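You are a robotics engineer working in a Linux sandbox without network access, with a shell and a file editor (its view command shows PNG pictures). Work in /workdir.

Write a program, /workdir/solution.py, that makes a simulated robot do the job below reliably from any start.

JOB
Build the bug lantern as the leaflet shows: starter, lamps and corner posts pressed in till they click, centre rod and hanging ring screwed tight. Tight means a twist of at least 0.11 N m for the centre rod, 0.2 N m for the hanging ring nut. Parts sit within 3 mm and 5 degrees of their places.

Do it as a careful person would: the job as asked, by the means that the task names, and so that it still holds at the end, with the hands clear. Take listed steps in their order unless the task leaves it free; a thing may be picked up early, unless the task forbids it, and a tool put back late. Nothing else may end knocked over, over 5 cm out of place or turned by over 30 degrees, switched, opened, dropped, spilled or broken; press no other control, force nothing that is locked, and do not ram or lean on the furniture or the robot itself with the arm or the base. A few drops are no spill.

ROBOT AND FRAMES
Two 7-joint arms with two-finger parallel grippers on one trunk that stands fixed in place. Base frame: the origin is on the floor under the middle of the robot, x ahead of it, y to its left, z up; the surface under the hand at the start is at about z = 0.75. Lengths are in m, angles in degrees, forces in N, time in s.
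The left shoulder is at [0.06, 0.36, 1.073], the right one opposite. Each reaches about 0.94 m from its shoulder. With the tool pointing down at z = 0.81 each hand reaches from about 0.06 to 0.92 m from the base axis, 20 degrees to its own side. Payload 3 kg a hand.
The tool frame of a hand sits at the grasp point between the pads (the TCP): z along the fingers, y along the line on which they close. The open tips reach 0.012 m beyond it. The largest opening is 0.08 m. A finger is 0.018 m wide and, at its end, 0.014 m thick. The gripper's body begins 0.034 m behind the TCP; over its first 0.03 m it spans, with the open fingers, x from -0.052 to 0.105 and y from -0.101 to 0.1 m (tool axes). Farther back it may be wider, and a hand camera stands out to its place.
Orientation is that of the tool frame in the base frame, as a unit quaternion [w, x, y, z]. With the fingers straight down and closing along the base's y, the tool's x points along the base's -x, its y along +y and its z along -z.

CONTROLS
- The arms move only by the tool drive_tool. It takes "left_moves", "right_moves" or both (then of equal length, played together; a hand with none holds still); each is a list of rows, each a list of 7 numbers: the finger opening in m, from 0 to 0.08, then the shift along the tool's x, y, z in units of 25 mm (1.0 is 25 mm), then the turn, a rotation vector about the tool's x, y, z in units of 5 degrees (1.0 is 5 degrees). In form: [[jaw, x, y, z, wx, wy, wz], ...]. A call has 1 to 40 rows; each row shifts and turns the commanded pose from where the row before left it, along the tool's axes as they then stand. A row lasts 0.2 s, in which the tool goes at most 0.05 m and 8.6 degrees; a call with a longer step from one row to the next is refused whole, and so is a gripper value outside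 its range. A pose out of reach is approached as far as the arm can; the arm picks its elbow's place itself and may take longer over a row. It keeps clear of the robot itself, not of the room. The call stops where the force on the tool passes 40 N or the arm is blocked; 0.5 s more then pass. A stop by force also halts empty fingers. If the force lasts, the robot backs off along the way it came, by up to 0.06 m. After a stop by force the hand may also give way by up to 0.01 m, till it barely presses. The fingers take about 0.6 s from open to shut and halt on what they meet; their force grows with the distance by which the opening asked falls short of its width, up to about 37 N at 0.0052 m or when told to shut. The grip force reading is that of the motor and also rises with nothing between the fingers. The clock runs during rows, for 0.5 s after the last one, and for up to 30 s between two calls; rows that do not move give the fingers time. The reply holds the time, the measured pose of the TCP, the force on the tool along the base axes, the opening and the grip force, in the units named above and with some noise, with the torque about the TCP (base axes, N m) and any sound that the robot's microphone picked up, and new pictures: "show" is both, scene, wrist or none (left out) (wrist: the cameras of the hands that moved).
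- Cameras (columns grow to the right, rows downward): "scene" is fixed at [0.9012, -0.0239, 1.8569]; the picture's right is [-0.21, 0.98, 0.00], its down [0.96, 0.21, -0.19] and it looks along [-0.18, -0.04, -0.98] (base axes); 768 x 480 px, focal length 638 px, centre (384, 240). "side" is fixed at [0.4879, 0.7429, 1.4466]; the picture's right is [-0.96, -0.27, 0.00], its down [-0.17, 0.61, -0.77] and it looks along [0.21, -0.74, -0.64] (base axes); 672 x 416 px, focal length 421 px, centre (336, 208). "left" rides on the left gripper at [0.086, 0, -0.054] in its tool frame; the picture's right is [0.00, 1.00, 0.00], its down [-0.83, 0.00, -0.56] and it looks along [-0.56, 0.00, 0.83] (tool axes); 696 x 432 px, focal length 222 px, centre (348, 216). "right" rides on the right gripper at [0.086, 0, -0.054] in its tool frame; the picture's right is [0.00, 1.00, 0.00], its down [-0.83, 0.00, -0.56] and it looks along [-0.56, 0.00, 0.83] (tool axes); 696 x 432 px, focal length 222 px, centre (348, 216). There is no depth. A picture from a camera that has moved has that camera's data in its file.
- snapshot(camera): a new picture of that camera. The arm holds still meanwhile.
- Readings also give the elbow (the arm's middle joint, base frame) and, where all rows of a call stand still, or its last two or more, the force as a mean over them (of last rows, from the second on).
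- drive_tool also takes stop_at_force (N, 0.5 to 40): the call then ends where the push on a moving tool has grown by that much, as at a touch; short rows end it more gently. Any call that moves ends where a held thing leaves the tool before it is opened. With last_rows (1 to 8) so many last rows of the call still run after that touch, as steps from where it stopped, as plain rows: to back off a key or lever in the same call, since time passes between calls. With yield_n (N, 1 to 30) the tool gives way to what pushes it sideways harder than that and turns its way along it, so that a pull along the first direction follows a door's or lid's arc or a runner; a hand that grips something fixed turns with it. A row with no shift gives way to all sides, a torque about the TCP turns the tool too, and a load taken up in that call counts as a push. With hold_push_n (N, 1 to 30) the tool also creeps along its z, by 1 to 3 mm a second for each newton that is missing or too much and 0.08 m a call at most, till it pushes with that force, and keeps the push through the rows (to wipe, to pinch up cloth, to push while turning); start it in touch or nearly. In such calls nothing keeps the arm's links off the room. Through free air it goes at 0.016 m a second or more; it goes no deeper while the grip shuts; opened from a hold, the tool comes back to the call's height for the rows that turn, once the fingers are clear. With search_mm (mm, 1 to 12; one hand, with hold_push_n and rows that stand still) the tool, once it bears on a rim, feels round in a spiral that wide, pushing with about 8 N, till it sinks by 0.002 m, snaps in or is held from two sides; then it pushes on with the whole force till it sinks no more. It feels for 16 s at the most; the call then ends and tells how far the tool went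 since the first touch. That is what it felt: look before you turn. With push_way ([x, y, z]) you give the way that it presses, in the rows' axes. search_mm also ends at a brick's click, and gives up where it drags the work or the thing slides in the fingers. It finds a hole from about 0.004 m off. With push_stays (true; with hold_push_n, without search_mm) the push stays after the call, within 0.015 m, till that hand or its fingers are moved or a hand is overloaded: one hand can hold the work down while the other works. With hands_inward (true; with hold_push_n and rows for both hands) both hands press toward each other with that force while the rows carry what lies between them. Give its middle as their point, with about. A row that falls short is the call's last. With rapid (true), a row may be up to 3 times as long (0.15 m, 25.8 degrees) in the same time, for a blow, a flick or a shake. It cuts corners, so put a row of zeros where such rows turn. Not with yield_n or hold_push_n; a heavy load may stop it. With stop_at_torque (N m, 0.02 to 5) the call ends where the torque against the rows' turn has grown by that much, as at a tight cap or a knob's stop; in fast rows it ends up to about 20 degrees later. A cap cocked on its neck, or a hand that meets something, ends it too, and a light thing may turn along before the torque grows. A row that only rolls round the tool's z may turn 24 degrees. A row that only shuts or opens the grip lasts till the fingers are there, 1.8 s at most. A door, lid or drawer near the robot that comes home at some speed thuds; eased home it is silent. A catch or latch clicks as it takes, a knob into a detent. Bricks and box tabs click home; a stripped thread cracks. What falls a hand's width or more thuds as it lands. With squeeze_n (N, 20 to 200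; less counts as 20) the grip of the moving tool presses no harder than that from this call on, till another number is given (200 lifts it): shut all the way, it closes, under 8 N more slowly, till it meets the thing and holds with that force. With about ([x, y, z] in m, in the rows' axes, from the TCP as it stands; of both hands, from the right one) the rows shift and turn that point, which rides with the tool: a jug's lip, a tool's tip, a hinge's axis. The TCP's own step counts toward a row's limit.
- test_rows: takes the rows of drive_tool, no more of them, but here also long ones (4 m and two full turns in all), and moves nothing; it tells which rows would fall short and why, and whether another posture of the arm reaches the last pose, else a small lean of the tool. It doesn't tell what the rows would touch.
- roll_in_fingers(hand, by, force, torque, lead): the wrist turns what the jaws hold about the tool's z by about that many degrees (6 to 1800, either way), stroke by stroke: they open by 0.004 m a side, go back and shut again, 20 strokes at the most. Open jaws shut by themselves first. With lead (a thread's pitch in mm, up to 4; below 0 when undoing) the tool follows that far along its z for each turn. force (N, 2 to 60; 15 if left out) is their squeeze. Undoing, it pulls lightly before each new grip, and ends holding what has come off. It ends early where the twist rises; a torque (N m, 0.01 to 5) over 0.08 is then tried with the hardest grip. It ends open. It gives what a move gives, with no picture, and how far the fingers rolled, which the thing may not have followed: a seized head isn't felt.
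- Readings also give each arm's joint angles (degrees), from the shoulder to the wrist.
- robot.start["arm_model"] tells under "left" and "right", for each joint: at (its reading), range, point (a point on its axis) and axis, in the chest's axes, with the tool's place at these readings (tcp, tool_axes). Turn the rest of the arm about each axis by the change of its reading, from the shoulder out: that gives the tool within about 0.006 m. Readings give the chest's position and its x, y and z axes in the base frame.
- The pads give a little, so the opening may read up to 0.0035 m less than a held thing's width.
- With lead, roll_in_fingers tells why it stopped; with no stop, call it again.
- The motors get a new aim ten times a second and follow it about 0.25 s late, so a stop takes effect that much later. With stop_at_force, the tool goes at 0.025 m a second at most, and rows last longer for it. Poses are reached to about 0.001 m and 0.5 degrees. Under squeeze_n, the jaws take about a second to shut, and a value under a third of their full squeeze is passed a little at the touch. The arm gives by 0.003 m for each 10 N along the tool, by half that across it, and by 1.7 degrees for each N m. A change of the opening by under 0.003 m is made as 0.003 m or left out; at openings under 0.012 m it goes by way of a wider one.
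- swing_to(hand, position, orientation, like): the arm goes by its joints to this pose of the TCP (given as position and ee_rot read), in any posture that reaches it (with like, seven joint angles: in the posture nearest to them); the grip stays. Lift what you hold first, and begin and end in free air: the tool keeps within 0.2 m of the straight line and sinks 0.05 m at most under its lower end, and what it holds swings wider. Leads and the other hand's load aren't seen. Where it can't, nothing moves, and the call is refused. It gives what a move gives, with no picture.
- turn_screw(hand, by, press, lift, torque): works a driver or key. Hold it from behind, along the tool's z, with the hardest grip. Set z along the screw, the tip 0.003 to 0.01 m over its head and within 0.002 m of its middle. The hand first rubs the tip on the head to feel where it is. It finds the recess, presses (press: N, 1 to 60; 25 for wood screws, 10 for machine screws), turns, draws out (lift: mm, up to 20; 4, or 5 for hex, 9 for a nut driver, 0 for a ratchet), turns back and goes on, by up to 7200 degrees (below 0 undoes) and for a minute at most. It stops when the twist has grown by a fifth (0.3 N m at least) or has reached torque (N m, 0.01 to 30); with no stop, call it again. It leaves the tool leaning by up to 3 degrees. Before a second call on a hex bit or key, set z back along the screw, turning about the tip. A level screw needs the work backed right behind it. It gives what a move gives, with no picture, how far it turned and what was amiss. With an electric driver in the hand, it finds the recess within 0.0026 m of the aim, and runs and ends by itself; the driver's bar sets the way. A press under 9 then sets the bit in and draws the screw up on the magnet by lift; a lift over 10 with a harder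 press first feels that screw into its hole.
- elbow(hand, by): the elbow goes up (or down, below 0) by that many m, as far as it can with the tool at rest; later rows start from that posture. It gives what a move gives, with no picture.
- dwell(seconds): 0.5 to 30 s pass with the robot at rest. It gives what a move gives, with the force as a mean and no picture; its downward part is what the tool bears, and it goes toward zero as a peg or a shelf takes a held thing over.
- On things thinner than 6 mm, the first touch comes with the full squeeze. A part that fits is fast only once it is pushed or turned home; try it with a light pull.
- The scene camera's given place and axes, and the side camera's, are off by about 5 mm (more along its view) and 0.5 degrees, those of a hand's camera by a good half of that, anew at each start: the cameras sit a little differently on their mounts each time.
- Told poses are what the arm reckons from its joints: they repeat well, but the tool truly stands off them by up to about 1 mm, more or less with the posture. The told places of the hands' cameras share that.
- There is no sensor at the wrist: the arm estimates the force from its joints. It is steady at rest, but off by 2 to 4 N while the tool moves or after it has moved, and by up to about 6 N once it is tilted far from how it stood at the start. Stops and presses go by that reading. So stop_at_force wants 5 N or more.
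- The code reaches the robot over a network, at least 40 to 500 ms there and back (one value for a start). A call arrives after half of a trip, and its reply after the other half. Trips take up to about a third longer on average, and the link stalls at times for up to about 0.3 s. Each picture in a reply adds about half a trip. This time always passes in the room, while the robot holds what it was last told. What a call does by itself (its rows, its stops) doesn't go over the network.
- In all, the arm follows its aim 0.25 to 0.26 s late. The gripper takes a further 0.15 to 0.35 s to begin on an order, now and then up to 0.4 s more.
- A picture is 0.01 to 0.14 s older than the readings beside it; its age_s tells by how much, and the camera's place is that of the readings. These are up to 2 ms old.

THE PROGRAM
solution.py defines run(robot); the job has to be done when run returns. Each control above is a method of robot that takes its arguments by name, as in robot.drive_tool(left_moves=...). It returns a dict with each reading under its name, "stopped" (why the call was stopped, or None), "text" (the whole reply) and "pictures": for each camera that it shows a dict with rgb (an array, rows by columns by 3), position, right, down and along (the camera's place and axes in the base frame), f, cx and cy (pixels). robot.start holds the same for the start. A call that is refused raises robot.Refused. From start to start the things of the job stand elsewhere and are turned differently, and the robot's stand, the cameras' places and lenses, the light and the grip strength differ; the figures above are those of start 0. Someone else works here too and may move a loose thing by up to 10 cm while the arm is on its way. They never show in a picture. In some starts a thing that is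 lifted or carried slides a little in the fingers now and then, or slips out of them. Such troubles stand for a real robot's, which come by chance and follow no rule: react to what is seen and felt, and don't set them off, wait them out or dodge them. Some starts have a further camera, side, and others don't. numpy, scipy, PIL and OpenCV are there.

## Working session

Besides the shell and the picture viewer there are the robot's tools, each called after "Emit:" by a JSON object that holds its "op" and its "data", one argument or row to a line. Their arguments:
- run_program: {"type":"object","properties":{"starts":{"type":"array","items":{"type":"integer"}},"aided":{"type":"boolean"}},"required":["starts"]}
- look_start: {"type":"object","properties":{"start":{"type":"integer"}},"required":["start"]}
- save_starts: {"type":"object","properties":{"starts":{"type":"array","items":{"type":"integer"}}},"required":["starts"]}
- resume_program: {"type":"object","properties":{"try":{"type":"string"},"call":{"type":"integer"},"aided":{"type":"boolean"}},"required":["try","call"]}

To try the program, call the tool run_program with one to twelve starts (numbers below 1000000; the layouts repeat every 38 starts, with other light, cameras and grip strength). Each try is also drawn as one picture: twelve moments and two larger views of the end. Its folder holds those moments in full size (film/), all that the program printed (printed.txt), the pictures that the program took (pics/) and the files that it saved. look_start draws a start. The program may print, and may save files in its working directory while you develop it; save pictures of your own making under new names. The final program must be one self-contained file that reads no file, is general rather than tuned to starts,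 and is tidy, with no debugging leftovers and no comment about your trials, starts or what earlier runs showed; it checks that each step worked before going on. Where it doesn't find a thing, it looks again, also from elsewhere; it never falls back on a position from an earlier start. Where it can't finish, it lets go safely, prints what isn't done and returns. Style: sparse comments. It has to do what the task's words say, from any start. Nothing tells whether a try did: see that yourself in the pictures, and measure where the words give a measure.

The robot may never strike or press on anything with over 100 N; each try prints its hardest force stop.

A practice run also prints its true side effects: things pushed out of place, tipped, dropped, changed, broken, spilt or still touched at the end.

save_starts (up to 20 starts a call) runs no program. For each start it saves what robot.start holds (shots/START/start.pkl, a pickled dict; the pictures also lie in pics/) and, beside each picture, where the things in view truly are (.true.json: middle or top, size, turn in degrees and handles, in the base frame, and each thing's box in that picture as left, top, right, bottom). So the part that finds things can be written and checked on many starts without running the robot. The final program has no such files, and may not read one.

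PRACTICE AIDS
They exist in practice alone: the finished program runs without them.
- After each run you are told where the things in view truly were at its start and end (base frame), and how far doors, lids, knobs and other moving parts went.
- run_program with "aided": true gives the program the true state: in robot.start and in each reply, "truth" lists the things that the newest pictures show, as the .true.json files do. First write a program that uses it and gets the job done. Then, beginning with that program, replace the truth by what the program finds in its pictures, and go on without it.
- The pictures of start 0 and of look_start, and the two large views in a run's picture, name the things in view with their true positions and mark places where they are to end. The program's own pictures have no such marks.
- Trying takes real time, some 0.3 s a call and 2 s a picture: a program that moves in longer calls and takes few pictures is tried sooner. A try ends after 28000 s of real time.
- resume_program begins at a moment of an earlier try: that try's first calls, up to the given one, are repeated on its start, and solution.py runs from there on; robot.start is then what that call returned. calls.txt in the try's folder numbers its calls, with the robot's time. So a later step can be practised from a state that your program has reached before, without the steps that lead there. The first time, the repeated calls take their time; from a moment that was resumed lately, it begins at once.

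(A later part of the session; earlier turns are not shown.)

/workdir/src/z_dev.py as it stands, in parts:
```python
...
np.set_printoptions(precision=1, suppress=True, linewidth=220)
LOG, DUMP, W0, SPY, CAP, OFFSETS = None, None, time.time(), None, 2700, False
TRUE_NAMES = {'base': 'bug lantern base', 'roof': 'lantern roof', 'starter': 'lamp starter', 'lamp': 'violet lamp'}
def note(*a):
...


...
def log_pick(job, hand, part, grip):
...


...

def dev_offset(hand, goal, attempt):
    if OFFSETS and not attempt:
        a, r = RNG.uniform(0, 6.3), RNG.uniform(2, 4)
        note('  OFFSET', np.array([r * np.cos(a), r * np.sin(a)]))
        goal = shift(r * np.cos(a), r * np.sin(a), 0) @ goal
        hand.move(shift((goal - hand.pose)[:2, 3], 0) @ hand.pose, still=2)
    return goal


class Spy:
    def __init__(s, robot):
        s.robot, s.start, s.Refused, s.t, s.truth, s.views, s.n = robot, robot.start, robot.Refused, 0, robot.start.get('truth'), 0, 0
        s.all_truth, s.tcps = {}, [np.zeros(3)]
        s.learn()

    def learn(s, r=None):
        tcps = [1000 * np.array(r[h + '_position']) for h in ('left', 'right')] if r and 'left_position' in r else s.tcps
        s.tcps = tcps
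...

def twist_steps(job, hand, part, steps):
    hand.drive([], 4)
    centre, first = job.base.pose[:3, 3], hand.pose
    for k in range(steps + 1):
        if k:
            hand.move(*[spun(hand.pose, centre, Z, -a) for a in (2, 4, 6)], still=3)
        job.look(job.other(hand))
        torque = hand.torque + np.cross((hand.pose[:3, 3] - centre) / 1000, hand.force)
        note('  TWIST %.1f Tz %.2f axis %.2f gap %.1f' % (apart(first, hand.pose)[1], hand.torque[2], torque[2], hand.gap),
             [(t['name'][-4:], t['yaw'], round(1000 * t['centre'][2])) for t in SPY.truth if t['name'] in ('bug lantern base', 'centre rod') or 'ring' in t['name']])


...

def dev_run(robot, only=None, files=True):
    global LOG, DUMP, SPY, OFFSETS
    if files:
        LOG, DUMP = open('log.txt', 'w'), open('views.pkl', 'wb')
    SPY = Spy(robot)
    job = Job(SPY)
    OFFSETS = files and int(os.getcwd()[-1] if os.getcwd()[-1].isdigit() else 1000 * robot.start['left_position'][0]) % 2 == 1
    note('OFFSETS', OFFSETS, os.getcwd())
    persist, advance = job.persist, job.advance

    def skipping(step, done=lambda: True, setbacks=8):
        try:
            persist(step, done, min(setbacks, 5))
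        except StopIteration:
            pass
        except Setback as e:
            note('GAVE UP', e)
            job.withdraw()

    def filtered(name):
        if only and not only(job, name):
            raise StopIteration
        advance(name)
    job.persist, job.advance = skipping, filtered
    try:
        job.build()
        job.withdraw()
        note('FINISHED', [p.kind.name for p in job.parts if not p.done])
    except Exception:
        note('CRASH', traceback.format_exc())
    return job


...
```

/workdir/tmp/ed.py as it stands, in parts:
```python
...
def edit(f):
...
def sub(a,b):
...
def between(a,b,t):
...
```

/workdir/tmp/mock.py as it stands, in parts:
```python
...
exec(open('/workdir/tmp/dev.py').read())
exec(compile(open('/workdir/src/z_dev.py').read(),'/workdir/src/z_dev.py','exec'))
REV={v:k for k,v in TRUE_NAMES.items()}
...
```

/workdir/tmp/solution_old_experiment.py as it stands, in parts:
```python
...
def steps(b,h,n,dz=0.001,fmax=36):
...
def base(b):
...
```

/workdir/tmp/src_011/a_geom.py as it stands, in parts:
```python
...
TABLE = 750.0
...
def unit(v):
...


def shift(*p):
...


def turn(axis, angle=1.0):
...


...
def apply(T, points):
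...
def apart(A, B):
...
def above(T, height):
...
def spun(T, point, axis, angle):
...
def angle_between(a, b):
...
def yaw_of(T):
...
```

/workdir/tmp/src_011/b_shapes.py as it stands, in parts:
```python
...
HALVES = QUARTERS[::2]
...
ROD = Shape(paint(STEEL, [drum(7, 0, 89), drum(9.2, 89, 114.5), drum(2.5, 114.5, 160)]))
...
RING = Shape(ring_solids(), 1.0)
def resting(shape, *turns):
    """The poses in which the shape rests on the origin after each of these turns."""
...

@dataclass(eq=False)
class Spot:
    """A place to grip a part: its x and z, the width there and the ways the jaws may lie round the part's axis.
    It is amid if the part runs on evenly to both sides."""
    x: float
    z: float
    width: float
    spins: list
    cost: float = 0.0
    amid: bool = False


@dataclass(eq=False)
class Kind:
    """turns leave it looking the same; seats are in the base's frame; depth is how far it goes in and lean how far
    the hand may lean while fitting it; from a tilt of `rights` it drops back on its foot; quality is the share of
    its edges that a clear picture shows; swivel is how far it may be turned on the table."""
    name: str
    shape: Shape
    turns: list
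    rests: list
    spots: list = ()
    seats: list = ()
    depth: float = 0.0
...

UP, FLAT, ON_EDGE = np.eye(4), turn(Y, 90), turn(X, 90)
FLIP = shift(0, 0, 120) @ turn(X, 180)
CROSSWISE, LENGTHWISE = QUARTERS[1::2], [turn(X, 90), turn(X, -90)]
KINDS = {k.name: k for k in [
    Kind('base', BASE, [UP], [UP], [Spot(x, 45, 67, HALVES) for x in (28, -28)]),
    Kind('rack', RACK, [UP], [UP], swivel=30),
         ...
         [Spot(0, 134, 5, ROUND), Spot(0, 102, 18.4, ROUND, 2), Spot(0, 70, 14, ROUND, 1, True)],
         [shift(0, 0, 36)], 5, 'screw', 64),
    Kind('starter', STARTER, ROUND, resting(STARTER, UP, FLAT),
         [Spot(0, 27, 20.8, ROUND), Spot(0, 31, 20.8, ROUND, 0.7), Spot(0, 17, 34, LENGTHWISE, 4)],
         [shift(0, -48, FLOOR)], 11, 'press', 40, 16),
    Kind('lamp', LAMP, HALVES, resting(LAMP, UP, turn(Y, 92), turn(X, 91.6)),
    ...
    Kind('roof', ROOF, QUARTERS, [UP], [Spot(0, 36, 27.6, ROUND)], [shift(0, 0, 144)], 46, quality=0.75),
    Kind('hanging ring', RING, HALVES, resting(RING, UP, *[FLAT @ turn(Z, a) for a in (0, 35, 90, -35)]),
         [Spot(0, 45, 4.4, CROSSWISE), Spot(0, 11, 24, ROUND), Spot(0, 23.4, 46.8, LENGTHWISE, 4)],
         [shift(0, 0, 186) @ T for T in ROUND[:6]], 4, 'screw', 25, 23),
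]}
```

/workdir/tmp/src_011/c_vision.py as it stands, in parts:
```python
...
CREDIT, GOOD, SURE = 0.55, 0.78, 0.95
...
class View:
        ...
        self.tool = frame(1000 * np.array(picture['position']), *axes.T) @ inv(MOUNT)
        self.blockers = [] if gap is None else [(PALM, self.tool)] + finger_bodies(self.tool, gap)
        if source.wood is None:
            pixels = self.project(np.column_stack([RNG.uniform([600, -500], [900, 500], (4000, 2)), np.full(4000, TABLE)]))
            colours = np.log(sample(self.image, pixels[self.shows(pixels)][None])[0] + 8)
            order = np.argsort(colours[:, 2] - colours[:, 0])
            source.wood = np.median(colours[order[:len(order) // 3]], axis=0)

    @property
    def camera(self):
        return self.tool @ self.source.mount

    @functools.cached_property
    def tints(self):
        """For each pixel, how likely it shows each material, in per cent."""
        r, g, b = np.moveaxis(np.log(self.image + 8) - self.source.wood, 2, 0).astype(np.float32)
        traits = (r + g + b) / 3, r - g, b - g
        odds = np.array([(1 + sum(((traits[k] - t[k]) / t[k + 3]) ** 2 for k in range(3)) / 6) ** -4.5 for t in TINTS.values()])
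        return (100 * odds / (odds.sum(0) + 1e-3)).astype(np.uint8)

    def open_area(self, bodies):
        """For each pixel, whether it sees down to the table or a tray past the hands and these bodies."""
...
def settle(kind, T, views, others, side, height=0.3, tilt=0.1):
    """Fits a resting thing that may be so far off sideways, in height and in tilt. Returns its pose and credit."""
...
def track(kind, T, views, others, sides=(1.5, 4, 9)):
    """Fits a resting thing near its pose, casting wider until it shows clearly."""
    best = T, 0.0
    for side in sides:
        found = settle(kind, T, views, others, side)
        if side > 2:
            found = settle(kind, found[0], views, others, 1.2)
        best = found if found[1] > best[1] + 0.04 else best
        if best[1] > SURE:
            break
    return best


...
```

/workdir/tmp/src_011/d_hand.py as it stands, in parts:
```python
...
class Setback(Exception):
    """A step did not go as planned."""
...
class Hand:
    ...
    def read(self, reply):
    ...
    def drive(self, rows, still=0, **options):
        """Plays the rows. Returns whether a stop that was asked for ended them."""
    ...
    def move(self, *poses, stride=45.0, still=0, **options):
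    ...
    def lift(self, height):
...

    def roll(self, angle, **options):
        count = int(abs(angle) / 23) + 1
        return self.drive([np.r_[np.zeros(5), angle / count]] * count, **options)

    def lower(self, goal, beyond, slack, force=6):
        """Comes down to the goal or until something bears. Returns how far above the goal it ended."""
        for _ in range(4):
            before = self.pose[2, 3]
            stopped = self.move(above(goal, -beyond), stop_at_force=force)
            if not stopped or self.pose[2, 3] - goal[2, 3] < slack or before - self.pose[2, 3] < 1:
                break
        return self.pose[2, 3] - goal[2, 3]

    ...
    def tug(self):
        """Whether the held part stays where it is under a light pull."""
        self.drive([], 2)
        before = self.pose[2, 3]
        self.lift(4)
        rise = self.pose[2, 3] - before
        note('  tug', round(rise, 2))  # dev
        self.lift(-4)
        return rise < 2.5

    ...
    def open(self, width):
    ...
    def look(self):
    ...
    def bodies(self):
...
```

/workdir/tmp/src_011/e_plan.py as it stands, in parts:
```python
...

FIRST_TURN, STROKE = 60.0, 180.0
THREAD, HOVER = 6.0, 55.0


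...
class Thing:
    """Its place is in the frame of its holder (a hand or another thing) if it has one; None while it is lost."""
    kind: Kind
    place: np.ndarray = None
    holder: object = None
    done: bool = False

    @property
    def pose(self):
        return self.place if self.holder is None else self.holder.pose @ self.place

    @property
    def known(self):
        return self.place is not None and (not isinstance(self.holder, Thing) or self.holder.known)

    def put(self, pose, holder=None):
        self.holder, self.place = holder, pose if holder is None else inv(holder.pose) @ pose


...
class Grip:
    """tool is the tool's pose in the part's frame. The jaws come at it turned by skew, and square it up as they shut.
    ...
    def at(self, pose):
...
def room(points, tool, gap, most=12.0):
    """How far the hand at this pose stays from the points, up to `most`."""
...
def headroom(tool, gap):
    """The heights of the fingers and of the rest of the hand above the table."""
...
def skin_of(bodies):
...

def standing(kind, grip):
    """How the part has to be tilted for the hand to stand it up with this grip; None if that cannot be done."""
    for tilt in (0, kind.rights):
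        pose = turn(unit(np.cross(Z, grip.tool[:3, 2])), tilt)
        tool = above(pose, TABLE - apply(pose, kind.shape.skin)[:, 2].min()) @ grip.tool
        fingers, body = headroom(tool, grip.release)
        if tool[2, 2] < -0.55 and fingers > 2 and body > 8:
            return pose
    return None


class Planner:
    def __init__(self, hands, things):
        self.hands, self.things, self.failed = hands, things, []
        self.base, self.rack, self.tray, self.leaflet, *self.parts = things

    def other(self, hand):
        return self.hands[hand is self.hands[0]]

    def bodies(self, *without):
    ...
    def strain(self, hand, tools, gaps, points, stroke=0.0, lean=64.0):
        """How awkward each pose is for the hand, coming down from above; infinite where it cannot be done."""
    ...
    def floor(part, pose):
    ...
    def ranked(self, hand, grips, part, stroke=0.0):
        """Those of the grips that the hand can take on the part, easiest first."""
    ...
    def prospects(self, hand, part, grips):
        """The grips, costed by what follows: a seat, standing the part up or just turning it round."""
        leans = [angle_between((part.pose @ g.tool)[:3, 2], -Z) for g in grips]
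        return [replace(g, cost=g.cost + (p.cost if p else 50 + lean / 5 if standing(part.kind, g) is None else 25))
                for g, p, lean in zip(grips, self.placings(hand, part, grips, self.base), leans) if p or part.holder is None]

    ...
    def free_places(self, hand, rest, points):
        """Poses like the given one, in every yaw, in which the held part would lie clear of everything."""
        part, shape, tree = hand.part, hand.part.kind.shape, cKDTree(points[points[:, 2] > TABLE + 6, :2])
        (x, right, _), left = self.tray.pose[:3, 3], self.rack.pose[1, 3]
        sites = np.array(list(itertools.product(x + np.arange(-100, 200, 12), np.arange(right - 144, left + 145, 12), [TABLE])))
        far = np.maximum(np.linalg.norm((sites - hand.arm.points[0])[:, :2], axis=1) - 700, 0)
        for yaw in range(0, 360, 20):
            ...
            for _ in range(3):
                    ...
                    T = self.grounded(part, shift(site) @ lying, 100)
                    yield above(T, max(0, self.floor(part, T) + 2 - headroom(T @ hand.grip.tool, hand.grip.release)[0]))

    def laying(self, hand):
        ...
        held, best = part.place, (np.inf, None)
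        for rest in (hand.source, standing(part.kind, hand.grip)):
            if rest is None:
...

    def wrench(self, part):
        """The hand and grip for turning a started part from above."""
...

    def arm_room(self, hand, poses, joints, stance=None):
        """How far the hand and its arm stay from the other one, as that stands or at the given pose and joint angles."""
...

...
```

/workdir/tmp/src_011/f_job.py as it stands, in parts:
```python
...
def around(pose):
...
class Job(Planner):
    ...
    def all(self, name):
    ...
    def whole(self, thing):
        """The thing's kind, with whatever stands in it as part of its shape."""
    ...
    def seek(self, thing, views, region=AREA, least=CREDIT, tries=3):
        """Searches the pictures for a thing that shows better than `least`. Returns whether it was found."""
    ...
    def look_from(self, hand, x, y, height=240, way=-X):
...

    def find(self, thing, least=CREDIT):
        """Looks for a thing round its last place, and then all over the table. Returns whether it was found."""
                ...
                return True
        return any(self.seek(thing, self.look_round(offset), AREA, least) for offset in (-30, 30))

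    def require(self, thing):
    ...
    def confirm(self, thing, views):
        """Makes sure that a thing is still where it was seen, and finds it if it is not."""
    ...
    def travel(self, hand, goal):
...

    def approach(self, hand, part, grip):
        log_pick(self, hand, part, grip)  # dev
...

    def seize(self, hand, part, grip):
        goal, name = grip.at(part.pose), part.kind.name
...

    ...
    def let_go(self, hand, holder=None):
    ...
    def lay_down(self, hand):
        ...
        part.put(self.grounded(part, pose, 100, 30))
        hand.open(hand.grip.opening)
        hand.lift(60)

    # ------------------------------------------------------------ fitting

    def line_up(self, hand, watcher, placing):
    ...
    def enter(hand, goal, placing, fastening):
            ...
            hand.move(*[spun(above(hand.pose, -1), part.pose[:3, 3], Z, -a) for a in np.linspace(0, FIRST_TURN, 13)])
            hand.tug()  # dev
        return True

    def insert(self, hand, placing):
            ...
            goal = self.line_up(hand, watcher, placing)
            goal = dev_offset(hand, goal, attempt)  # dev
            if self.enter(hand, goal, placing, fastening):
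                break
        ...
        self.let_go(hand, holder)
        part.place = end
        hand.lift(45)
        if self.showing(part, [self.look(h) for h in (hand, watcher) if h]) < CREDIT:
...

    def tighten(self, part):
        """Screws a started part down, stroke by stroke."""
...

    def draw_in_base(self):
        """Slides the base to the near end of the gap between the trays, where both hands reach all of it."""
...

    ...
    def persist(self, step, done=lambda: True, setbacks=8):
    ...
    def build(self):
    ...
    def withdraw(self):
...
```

```bash
cd /workdir/tmp; cat > e1.py <<'EOF'
exec(open('/workdir/tmp/ed.py').read())
edit('/workdir/src/b_shapes.py')
between('@dataclass(eq=False)\nclass Kind:','UP, FLAT, ON_EDGE','''@dataclass(eq=False)
class Kind:
    """turns leave it looking the same; seats are in the base's frame; depth is how far it goes in and lean how far
    the hand may lean while fitting it; from a tilt of `rights` it drops back on its foot; tight is in N m; lying, it
    may be tilted by `rocks` from its rests; quality is the share of its edges that a clear picture shows; swivel is
    how far it may be turned on the table."""
    name: str
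    shape: Shape
    turns: list
    rests: list
    spots: list = ()
    seats: list = ()
    depth: float = 0.0
    fastening: str = 'loose'
    lean: float = 40.0
    rights: float = 0.0
    tight: float = 0.0
    rocks: float = 0.1
    quality: float = 0.6
    swivel: float = 180.0


''')
sub("[Spot(x, 45, 67, HALVES) for x in (28, -28)]","[Spot(x, 46.5, 67, HALVES) for x in (28, -28)]")
sub("[shift(0, 0, 36)], 5, 'screw', 64),","[shift(0, 0, 36)], 5, 'screw', 64, tight=0.11),")
sub("11, 'press', 40, 16),","11, 'press', 25, 16),")
sub("resting(RING, UP, *[FLAT @ turn(Z, a) for a in (0, 35, 90, -35)]),","resting(RING, UP, *[turn(Y, 90 + dip) @ turn(Z, roll) for roll, dip in RING_RESTS]),")
sub("4, 'screw', 25, 23),","4, 'screw', 25, 23, tight=0.2, rocks=4),")
sub("KINDS = {k.name","RING_RESTS = (0, 0), (0, 14), (20, 9), (-20, 9), (38, 0), (-38, 0), (90, -5)\nKINDS = {k.name")

edit('/workdir/src/c_vision.py')
between('    best = T, 0.0\n    for side in sides','        best = found if','''    best, tilt = (T, 0.0), kind.rocks if abs(T[2, 2]) < 0.5 else 0.1
    for side in sides:
        found = settle(kind, T, views, others, side, 0.3 + tilt / 8, tilt)
        if side > 2:
            found = settle(kind, found[0], views, others, 1.2, 0.3, tilt / 2)
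''')

edit('/workdir/src/d_hand.py')
between('    def roll(self, angle','    def lower(','''    def roll(self, angle):
        count = int(abs(angle) / 23) + 1
        self.drive([np.r_[np.zeros(5), angle / count]] * count)

''')
sub("        note('  tug', round(rise, 2))  # dev\n","        note('  tug', round(rise, 2))  # dev\n")

edit('/workdir/src/e_plan.py')
sub('''FIRST_TURN, STROKE = 60.0, 180.0
THREAD, HOVER = 6.0, 55.0
''','''THREAD, PITCH = 6.0, 1.0
FIRST_TURN, STROKE, NUDGE = 60.0, 180.0, 20.0
FREE_RUN = 360 * THREAD / PITCH - NUDGE
HOVER = 55.0
''')
sub('''    done: bool = False

''','''    done: bool = False
    turned: float = 0.0
    twists: tuple = ()

''')
sub('''    def put(self, pose, holder=None):''','''    @property
    def tight(self):
        """Whether the last twists that it took show it to be tight; the fewer they are, the more they must show."""
        return any(np.mean(self.twists[-n:]) > self.kind.tight * (1 + 0.55 / np.sqrt(n)) for n in range(2, len(self.twists) + 1))

    def put(self, pose, holder=None):''')
between('def standing(kind, grip):','class Planner:','''def standing(kind, grip, leeway):
    """How the part has to be tilted for the hand to stand it up with this grip; None if that cannot be done.
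    With leeway the hand may let go so much higher, and lean so much farther."""
    for tilt in (0, kind.rights):
        pose = turn(unit(np.cross(Z, grip.tool[:3, 2])), tilt)
        tool = above(pose, TABLE - apply(pose, kind.shape.skin)[:, 2].min()) @ grip.tool
        fingers, body = headroom(tool, grip.release)
        if angle_between(tool[:3, 2], -Z) < 56 + leeway and max(2 - fingers, 8 - body) < leeway:
            return pose
    return None


''')
sub("standing(part.kind, g) is None","standing(part.kind, g, 2) is None")
sub("standing(part.kind, hand.grip)):","standing(part.kind, hand.grip, 7)):")
sub("x + np.arange(-100, 200, 12)","x + np.arange(shape.radius - 100, 200, 12)")
sub('''                    yield above(T, max(0, self.floor(part, T) + 2 - headroom(T @ hand.grip.tool, hand.grip.release)[0]))
''','''                    fingers, body = headroom(T @ hand.grip.tool, hand.grip.release)
                    yield above(T, max(0, self.floor(part, T) + 2 - fingers, 8 - body))
''')
between('    def wrench(self, part):','    def arm_room(','''    def wrench(self, part, spot, leans, span):
        """The hand and grip for turning a started part through the span."""
        grips = [Grip(shift(0, 0, spot.z) @ spin @ turn(Y, lean) @ turn(X, 180), spot, 0.0) for spin in spot.spins for lean in leans]
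        ends, ways = part.pose @ turn(Z, -span) @ np.array([g.tool for g in grips]), []
        for hand in self.hands:
            costs = self.strain(hand, ends, np.full(len(ends), grips[0].opening), skin_of(self.bodies(part)))
            costs += apart(hand.pose, part.pose)[0] / 200
            ways += [(hand, g) for g in self.ranked(hand, [replace(g, cost=c) for g, c in zip(grips, costs)], part, span)]
        if all(g.cost == np.inf for _, g in ways):
            self.failed.clear()
            raise Setback(f'there is no way to turn the {part.kind.name}')
        return min(ways, key=lambda way: way[1].cost)

''')

edit('/workdir/src/f_job.py')
between('    def find(self, thing','        return any(self.seek(thing, self.look_round','''    def look_about(self, hand, thing):
        x, y = thing.pose[:2, 3]
        return [self.look_from(hand, x + dx, y + dy) for dx, dy in ((-40, -70), (30, 70))]

    def find(self, thing, least=CREDIT):
        """Looks for a thing round its last place, and then all over the table. Returns whether it was found."""
        if thing.known:
            hand = min(self.hands, key=lambda h: (bool(h.part), h.side * (self.middle - thing.pose[1, 3])))
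            if self.seek(thing, self.look_about(hand, thing), around(thing.pose), max(least, GOOD - 0.1)):
                return True
''')
between('    def approach(self','    def seize(','''    def hover(self, hand, part, grip):
        over = above(grip.at(part.pose), HOVER)
        hand.jaw = 80 if room(skin_of(self.bodies()), over, 80) > 8 else grip.opening
        self.travel(hand, over)
        return self.look(hand)

    def approach(self, hand, part, grip):
        log_pick(self, hand, part, grip)  # dev
        views = [self.hover(hand, part, grip)]
        if part.holder is None and track(self.whole(part), part.pose, views, self.bodies(part))[1] < GOOD + 0.05:
            views = self.look_about(hand, part) + [self.hover(hand, part, grip)]
        self.confirm(part, views)

''')
sub('''        hand.open(hand.grip.opening)
        hand.lift(60)

''','''        hand.open(hand.grip.opening)
        hand.lift(60)
        self.require(part)

''')
sub("            hand.tug()  # dev\n","")
sub("            goal = dev_offset(hand, goal, attempt)  # dev\n","")
sub("        part.place = end\n","        part.place, part.turned, part.twists = end, FIRST_TURN, ()\n")
between('    def tighten(self, part):','    def draw_in_base(','''    def centre_on(self, hand, part):
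        """Looks at the lantern from the opposite side as well, so that the camera's errors cancel out."""
        first = self.base.pose
        hand.roll(STROKE)
        self.confirm(part, [self.look(hand)])
        hand.roll(-STROKE)
        note('  two sides', (first - self.base.pose)[:3, 3])  # dev
        self.base.put(shift((first - self.base.pose)[:3, 3] / 2) @ self.base.pose)

    def run_down(self, hand, part):
        """Turns the held part stroke by stroke until it is nearly home."""
        while True:
            angle = min(STROKE, FREE_RUN - part.turned)
            part.turned += angle
            hand.roll(angle)
            if part.turned >= FREE_RUN:
                return
            part.put(part.pose, self.base)
            hand.open(16 if part.kind.shape is ROD else 44)
            hand.drive([np.r_[0, 0, PITCH * STROKE / 360, 0, 0, 0]])
            hand.roll(-STROKE)
            hand.open(0)
            part.put(part.pose, hand)

    @staticmethod
    def snug(hand, part, span):
        """Turns the held part on in small steps. The twist is what the torque drops by as the jaws open."""
        for _ in range(int(span / NUDGE)):
            hand.open(0)
            part.turned += NUDGE
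            hand.move(spun(hand.pose, hand.pose[:3, 3], Z, -NUDGE), still=2)
            held = hand.torque[2]
            hand.open(hand.grip.release)
            part.twists += (held - hand.torque[2],)
            note('  TWIST', part.turned, round(part.twists[-1], 2), dev_turns())  # dev
            if part.tight:
                part.done = True
                return

    def tighten(self, part):
        """Screws a started part on. The rod's tip is too thin for the last turn, so that is done at its hub."""
        running, (top, hub, _) = part.turned < FREE_RUN, part.kind.spots
        if running:
            spot, leans, span = top, [0], STROKE
        elif part.kind.shape is ROD:
            spot, leans, span = hub, [45, -45, 52, -52], 3 * NUDGE
        else:
            spot, leans, span = top, [0], 6 * NUDGE
        hand, grip = self.wrench(part, spot, leans, span)
        self.approach(hand, part, grip)
        if running:
            self.centre_on(hand, part)
        self.seize(hand, part, grip)
        try:
            if running:
                self.run_down(hand, part)
            else:
                self.snug(hand, part, span)
        finally:
            self.let_go(hand, self.base)
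            part.place = above(part.kind.seats[0], -min(THREAD, PITCH * part.turned / 360)) @ turn(Z, yaw_of(part.place))
            hand.lift(45)

''')
sub("setbacks=8):\n        for _ in range(24):","setbacks=14):\n        for _ in range(40):")

edit('/workdir/src/z_dev.py')
between('def dev_offset(','class Spy:','''def dev_turns():
    return [(t['name'][-4:], t['yaw'], round(1000 * t['centre'][2])) for t in SPY.truth or [] if t['name'] in ('bug lantern base', 'centre rod') or 'ring' in t['name']]


''')
between('def twist_steps(','def dev_run(','')
between("    OFFSETS = files and","    persist, advance","")
sub("global LOG, DUMP, SPY, OFFSETS","global LOG, DUMP, SPY")
sub("LOG, DUMP, W0, SPY, CAP, OFFSETS = None, None, time.time(), None, 2700, False","LOG, DUMP, W0, SPY, CAP = None, None, time.time(), None, 3300")
between("    def skipping(","    def filtered(",'''    def skipping(step, done=lambda: True, setbacks=14):
        try:
            persist(step, done, setbacks)
        except StopIteration:
            pass

''')
sub('''        job.build()
        job.withdraw()
''','''        try:
            job.build()
        except (Setback, robot.Refused) as e:
            note('GAVE UP', e)
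        job.withdraw()
''')
edit(None)
EOF
python3 e1.py && ./build.sh && OMP_NUM_THREADS=1 python3 t54.py && OMP_NUM_THREADS=1 python3 t55.py
```

```text
1951 solution.py
011_start40 [  60. -360. 1073.] [ 704. -245.  750.] -0.1749912440131102
lamp None [ 899. -241.  760.] [35. 94. -3.] [  -1.   -3. -100.] in tray [214.  54.   8.] [([0.916, -0.192, 0.758], 70.0, 92)]
lamp base [654.  81. 777.] [ -0.   0. 100.] [-10. -99.   0.] in tray [-51. 326.  80.] [([0.916, -0.192, 0.758], 70.0, 92)]
hanging ring None [ 630. -308.  766.] [29. 96.  0.] [   0.    0. -100.] in tray [-68. -41.  16.] []
starter base [603.  52. 777.] [ -0.   0. 100.] [91. 41. -0.] in tray [-102.  297.   45.] [([0.612, -0.365, 0.771], 0.0, 0)]
r 878.4806027525067 off 57.93996967480662
[ 919. -184.  781.] [ 47. -18. -87.] miss 7.5 [17. 40.] room -9.7
[ 916. -183.  781.] [ 47. -18. -87.] miss 4.5 [17. 40.] room -9.0
[ 920. -184.  781.] [ 66. -25. -71.] miss 0.0 [17. 22.] room -8.8
[ 916. -183.  781.] [ 66. -25. -71.] miss 0.0 [17. 22.] room -8.8
[ 912. -181.  781.] [ 66. -25. -71.] miss 0.0 [17. 22.] room -8.9
[ 918. -184.  781.] [ 74. -28. -62.] miss 0.0 [17. 13.] room -8.4
[ 915. -182.  781.] [ 74. -28. -62.] miss 0.0 [17. 13.] room -8.7
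[ 911. -181.  781.] [ 74. -28. -62.] miss 0.0 [17. 13.] room -5.8
grip 61 -30 [ 921. -184.  766.] [ 53.  43. -73.] miss 0.0 [  2. -31.] room -14.5
grip 61 -30 [ 921. -184.  770.] [ 53.  43. -73.] miss 0.0 [  6. -27.] room -14.5
grip 61 -18 [ 921. -184.  765.] [ 53.  66. -53.] miss 0.0 [ 2. -9.] room -9.7
grip 61 -30 [ 921. -184.  765.] [ 65.  54. -53.] miss 0.0 [  2. -60.] room -3.1
grip 61 -18 [ 921. -184.  769.] [ 53.  66. -53.] miss 0.0 [  6. -56.] room 0.3
grip 61 -18 [ 921. -184.  769.] [ 53.  66. -53.] miss 0.0 [ 6. -5.] room -10.1
grip 61 -30 [ 921. -184.  769.] [ 65.  54. -53.] miss 0.0 [  6. -56.] room -3.4
grip 76 -30 [ 926. -170.  769.] [ 65.  54. -53.] miss 0.0 [  6. -56.] room -0.2
011_start66 [  60. -360. 1073.] [ 758. -294.  750.] 1.0265690586859901
lamp None [ 921. -341.  760.] [  6. 100.  -3.] [  -0.   -3. -100.] in tray [167.   2.   7.] [([0.925, -0.29, 0.758], 87.0, 92)]
lamp base [744. -11. 779.] [  0.  -0. 100.] [-100.    3.    0.] in tray [ -8. 284.  81.] [([0.925, -0.29, 0.758], 87.0, 92)]
hanging ring None [ 786. -350.  766.] [99. 12.  0.] [   0.    0. -100.] in tray [ 51. -54.  15.] []
starter base [711.  38. 779.] [  0.  -0. 100.] [ 48. -88.  -0.] in tray [-40. 333.  46.] [([0.669, -0.418, 0.771], 0.0, 0)]
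r 868.7900822110377 off 81.26099141212033
[ 928. -281.  781.] [ 50.  -3. -87.] miss 0.0 [17. 40.] room 4.2
[ 924. -281.  781.] [ 50.  -3. -87.] miss 0.0 [17. 40.] room 2.3
[ 920. -280.  781.] [ 50.  -3. -87.] miss 0.0 [17. 40.] room 2.0
[ 924. -281.  781.] [ 71.  -4. -71.] miss 0.0 [17. 22.] room 4.6
[ 920. -280.  781.] [ 71.  -4. -71.] miss 0.0 [17. 22.] room 2.5
[ 916. -280.  781.] [ 71.  -4. -71.] miss 0.0 [17. 22.] room 1.7
[ 923. -280.  781.] [ 79.  -5. -62.] miss 0.0 [17. 13.] room 4.3
[ 919. -280.  781.] [ 79.  -5. -62.] miss 0.0 [17. 13.] room 2.8
[ 915. -280.  781.] [ 79.  -5. -62.] miss 0.0 [17. 13.] room 1.6
grip 61 -30 [ 925. -281.  769.] [ 47.  71. -53.] miss 4.1 [ 6. -5.] room -13.6
grip 61 -30 [ 925. -281.  769.] [ 47.  71. -53.] miss 4.2 [  6. -56.] room -9.7
grip 76 -30 [ 926. -266.  769.] [ 47.  71. -53.] miss 4.7 [ 6. -5.] room -12.7
grip 76 -30 [ 926. -266.  769.] [ 47.  71. -53.] miss 4.8 [  6. -56.] room -9.3
grip 61 -30 [ 925. -281.  765.] [ 47.  71. -53.] miss 5.2 [ 2. -9.] room -15.4
grip 61 -30 [ 925. -281.  765.] [ 47.  71. -53.] miss 5.3 [  2. -60.] room -9.7
grip 76 -30 [ 926. -266.  765.] [ 47.  71. -53.] miss 5.8 [ 2. -9.] room -16.1
grip 76 -30 [ 926. -266.  765.] [ 47.  71. -53.] miss 6.0 [  2. -60.] room -9.3
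```

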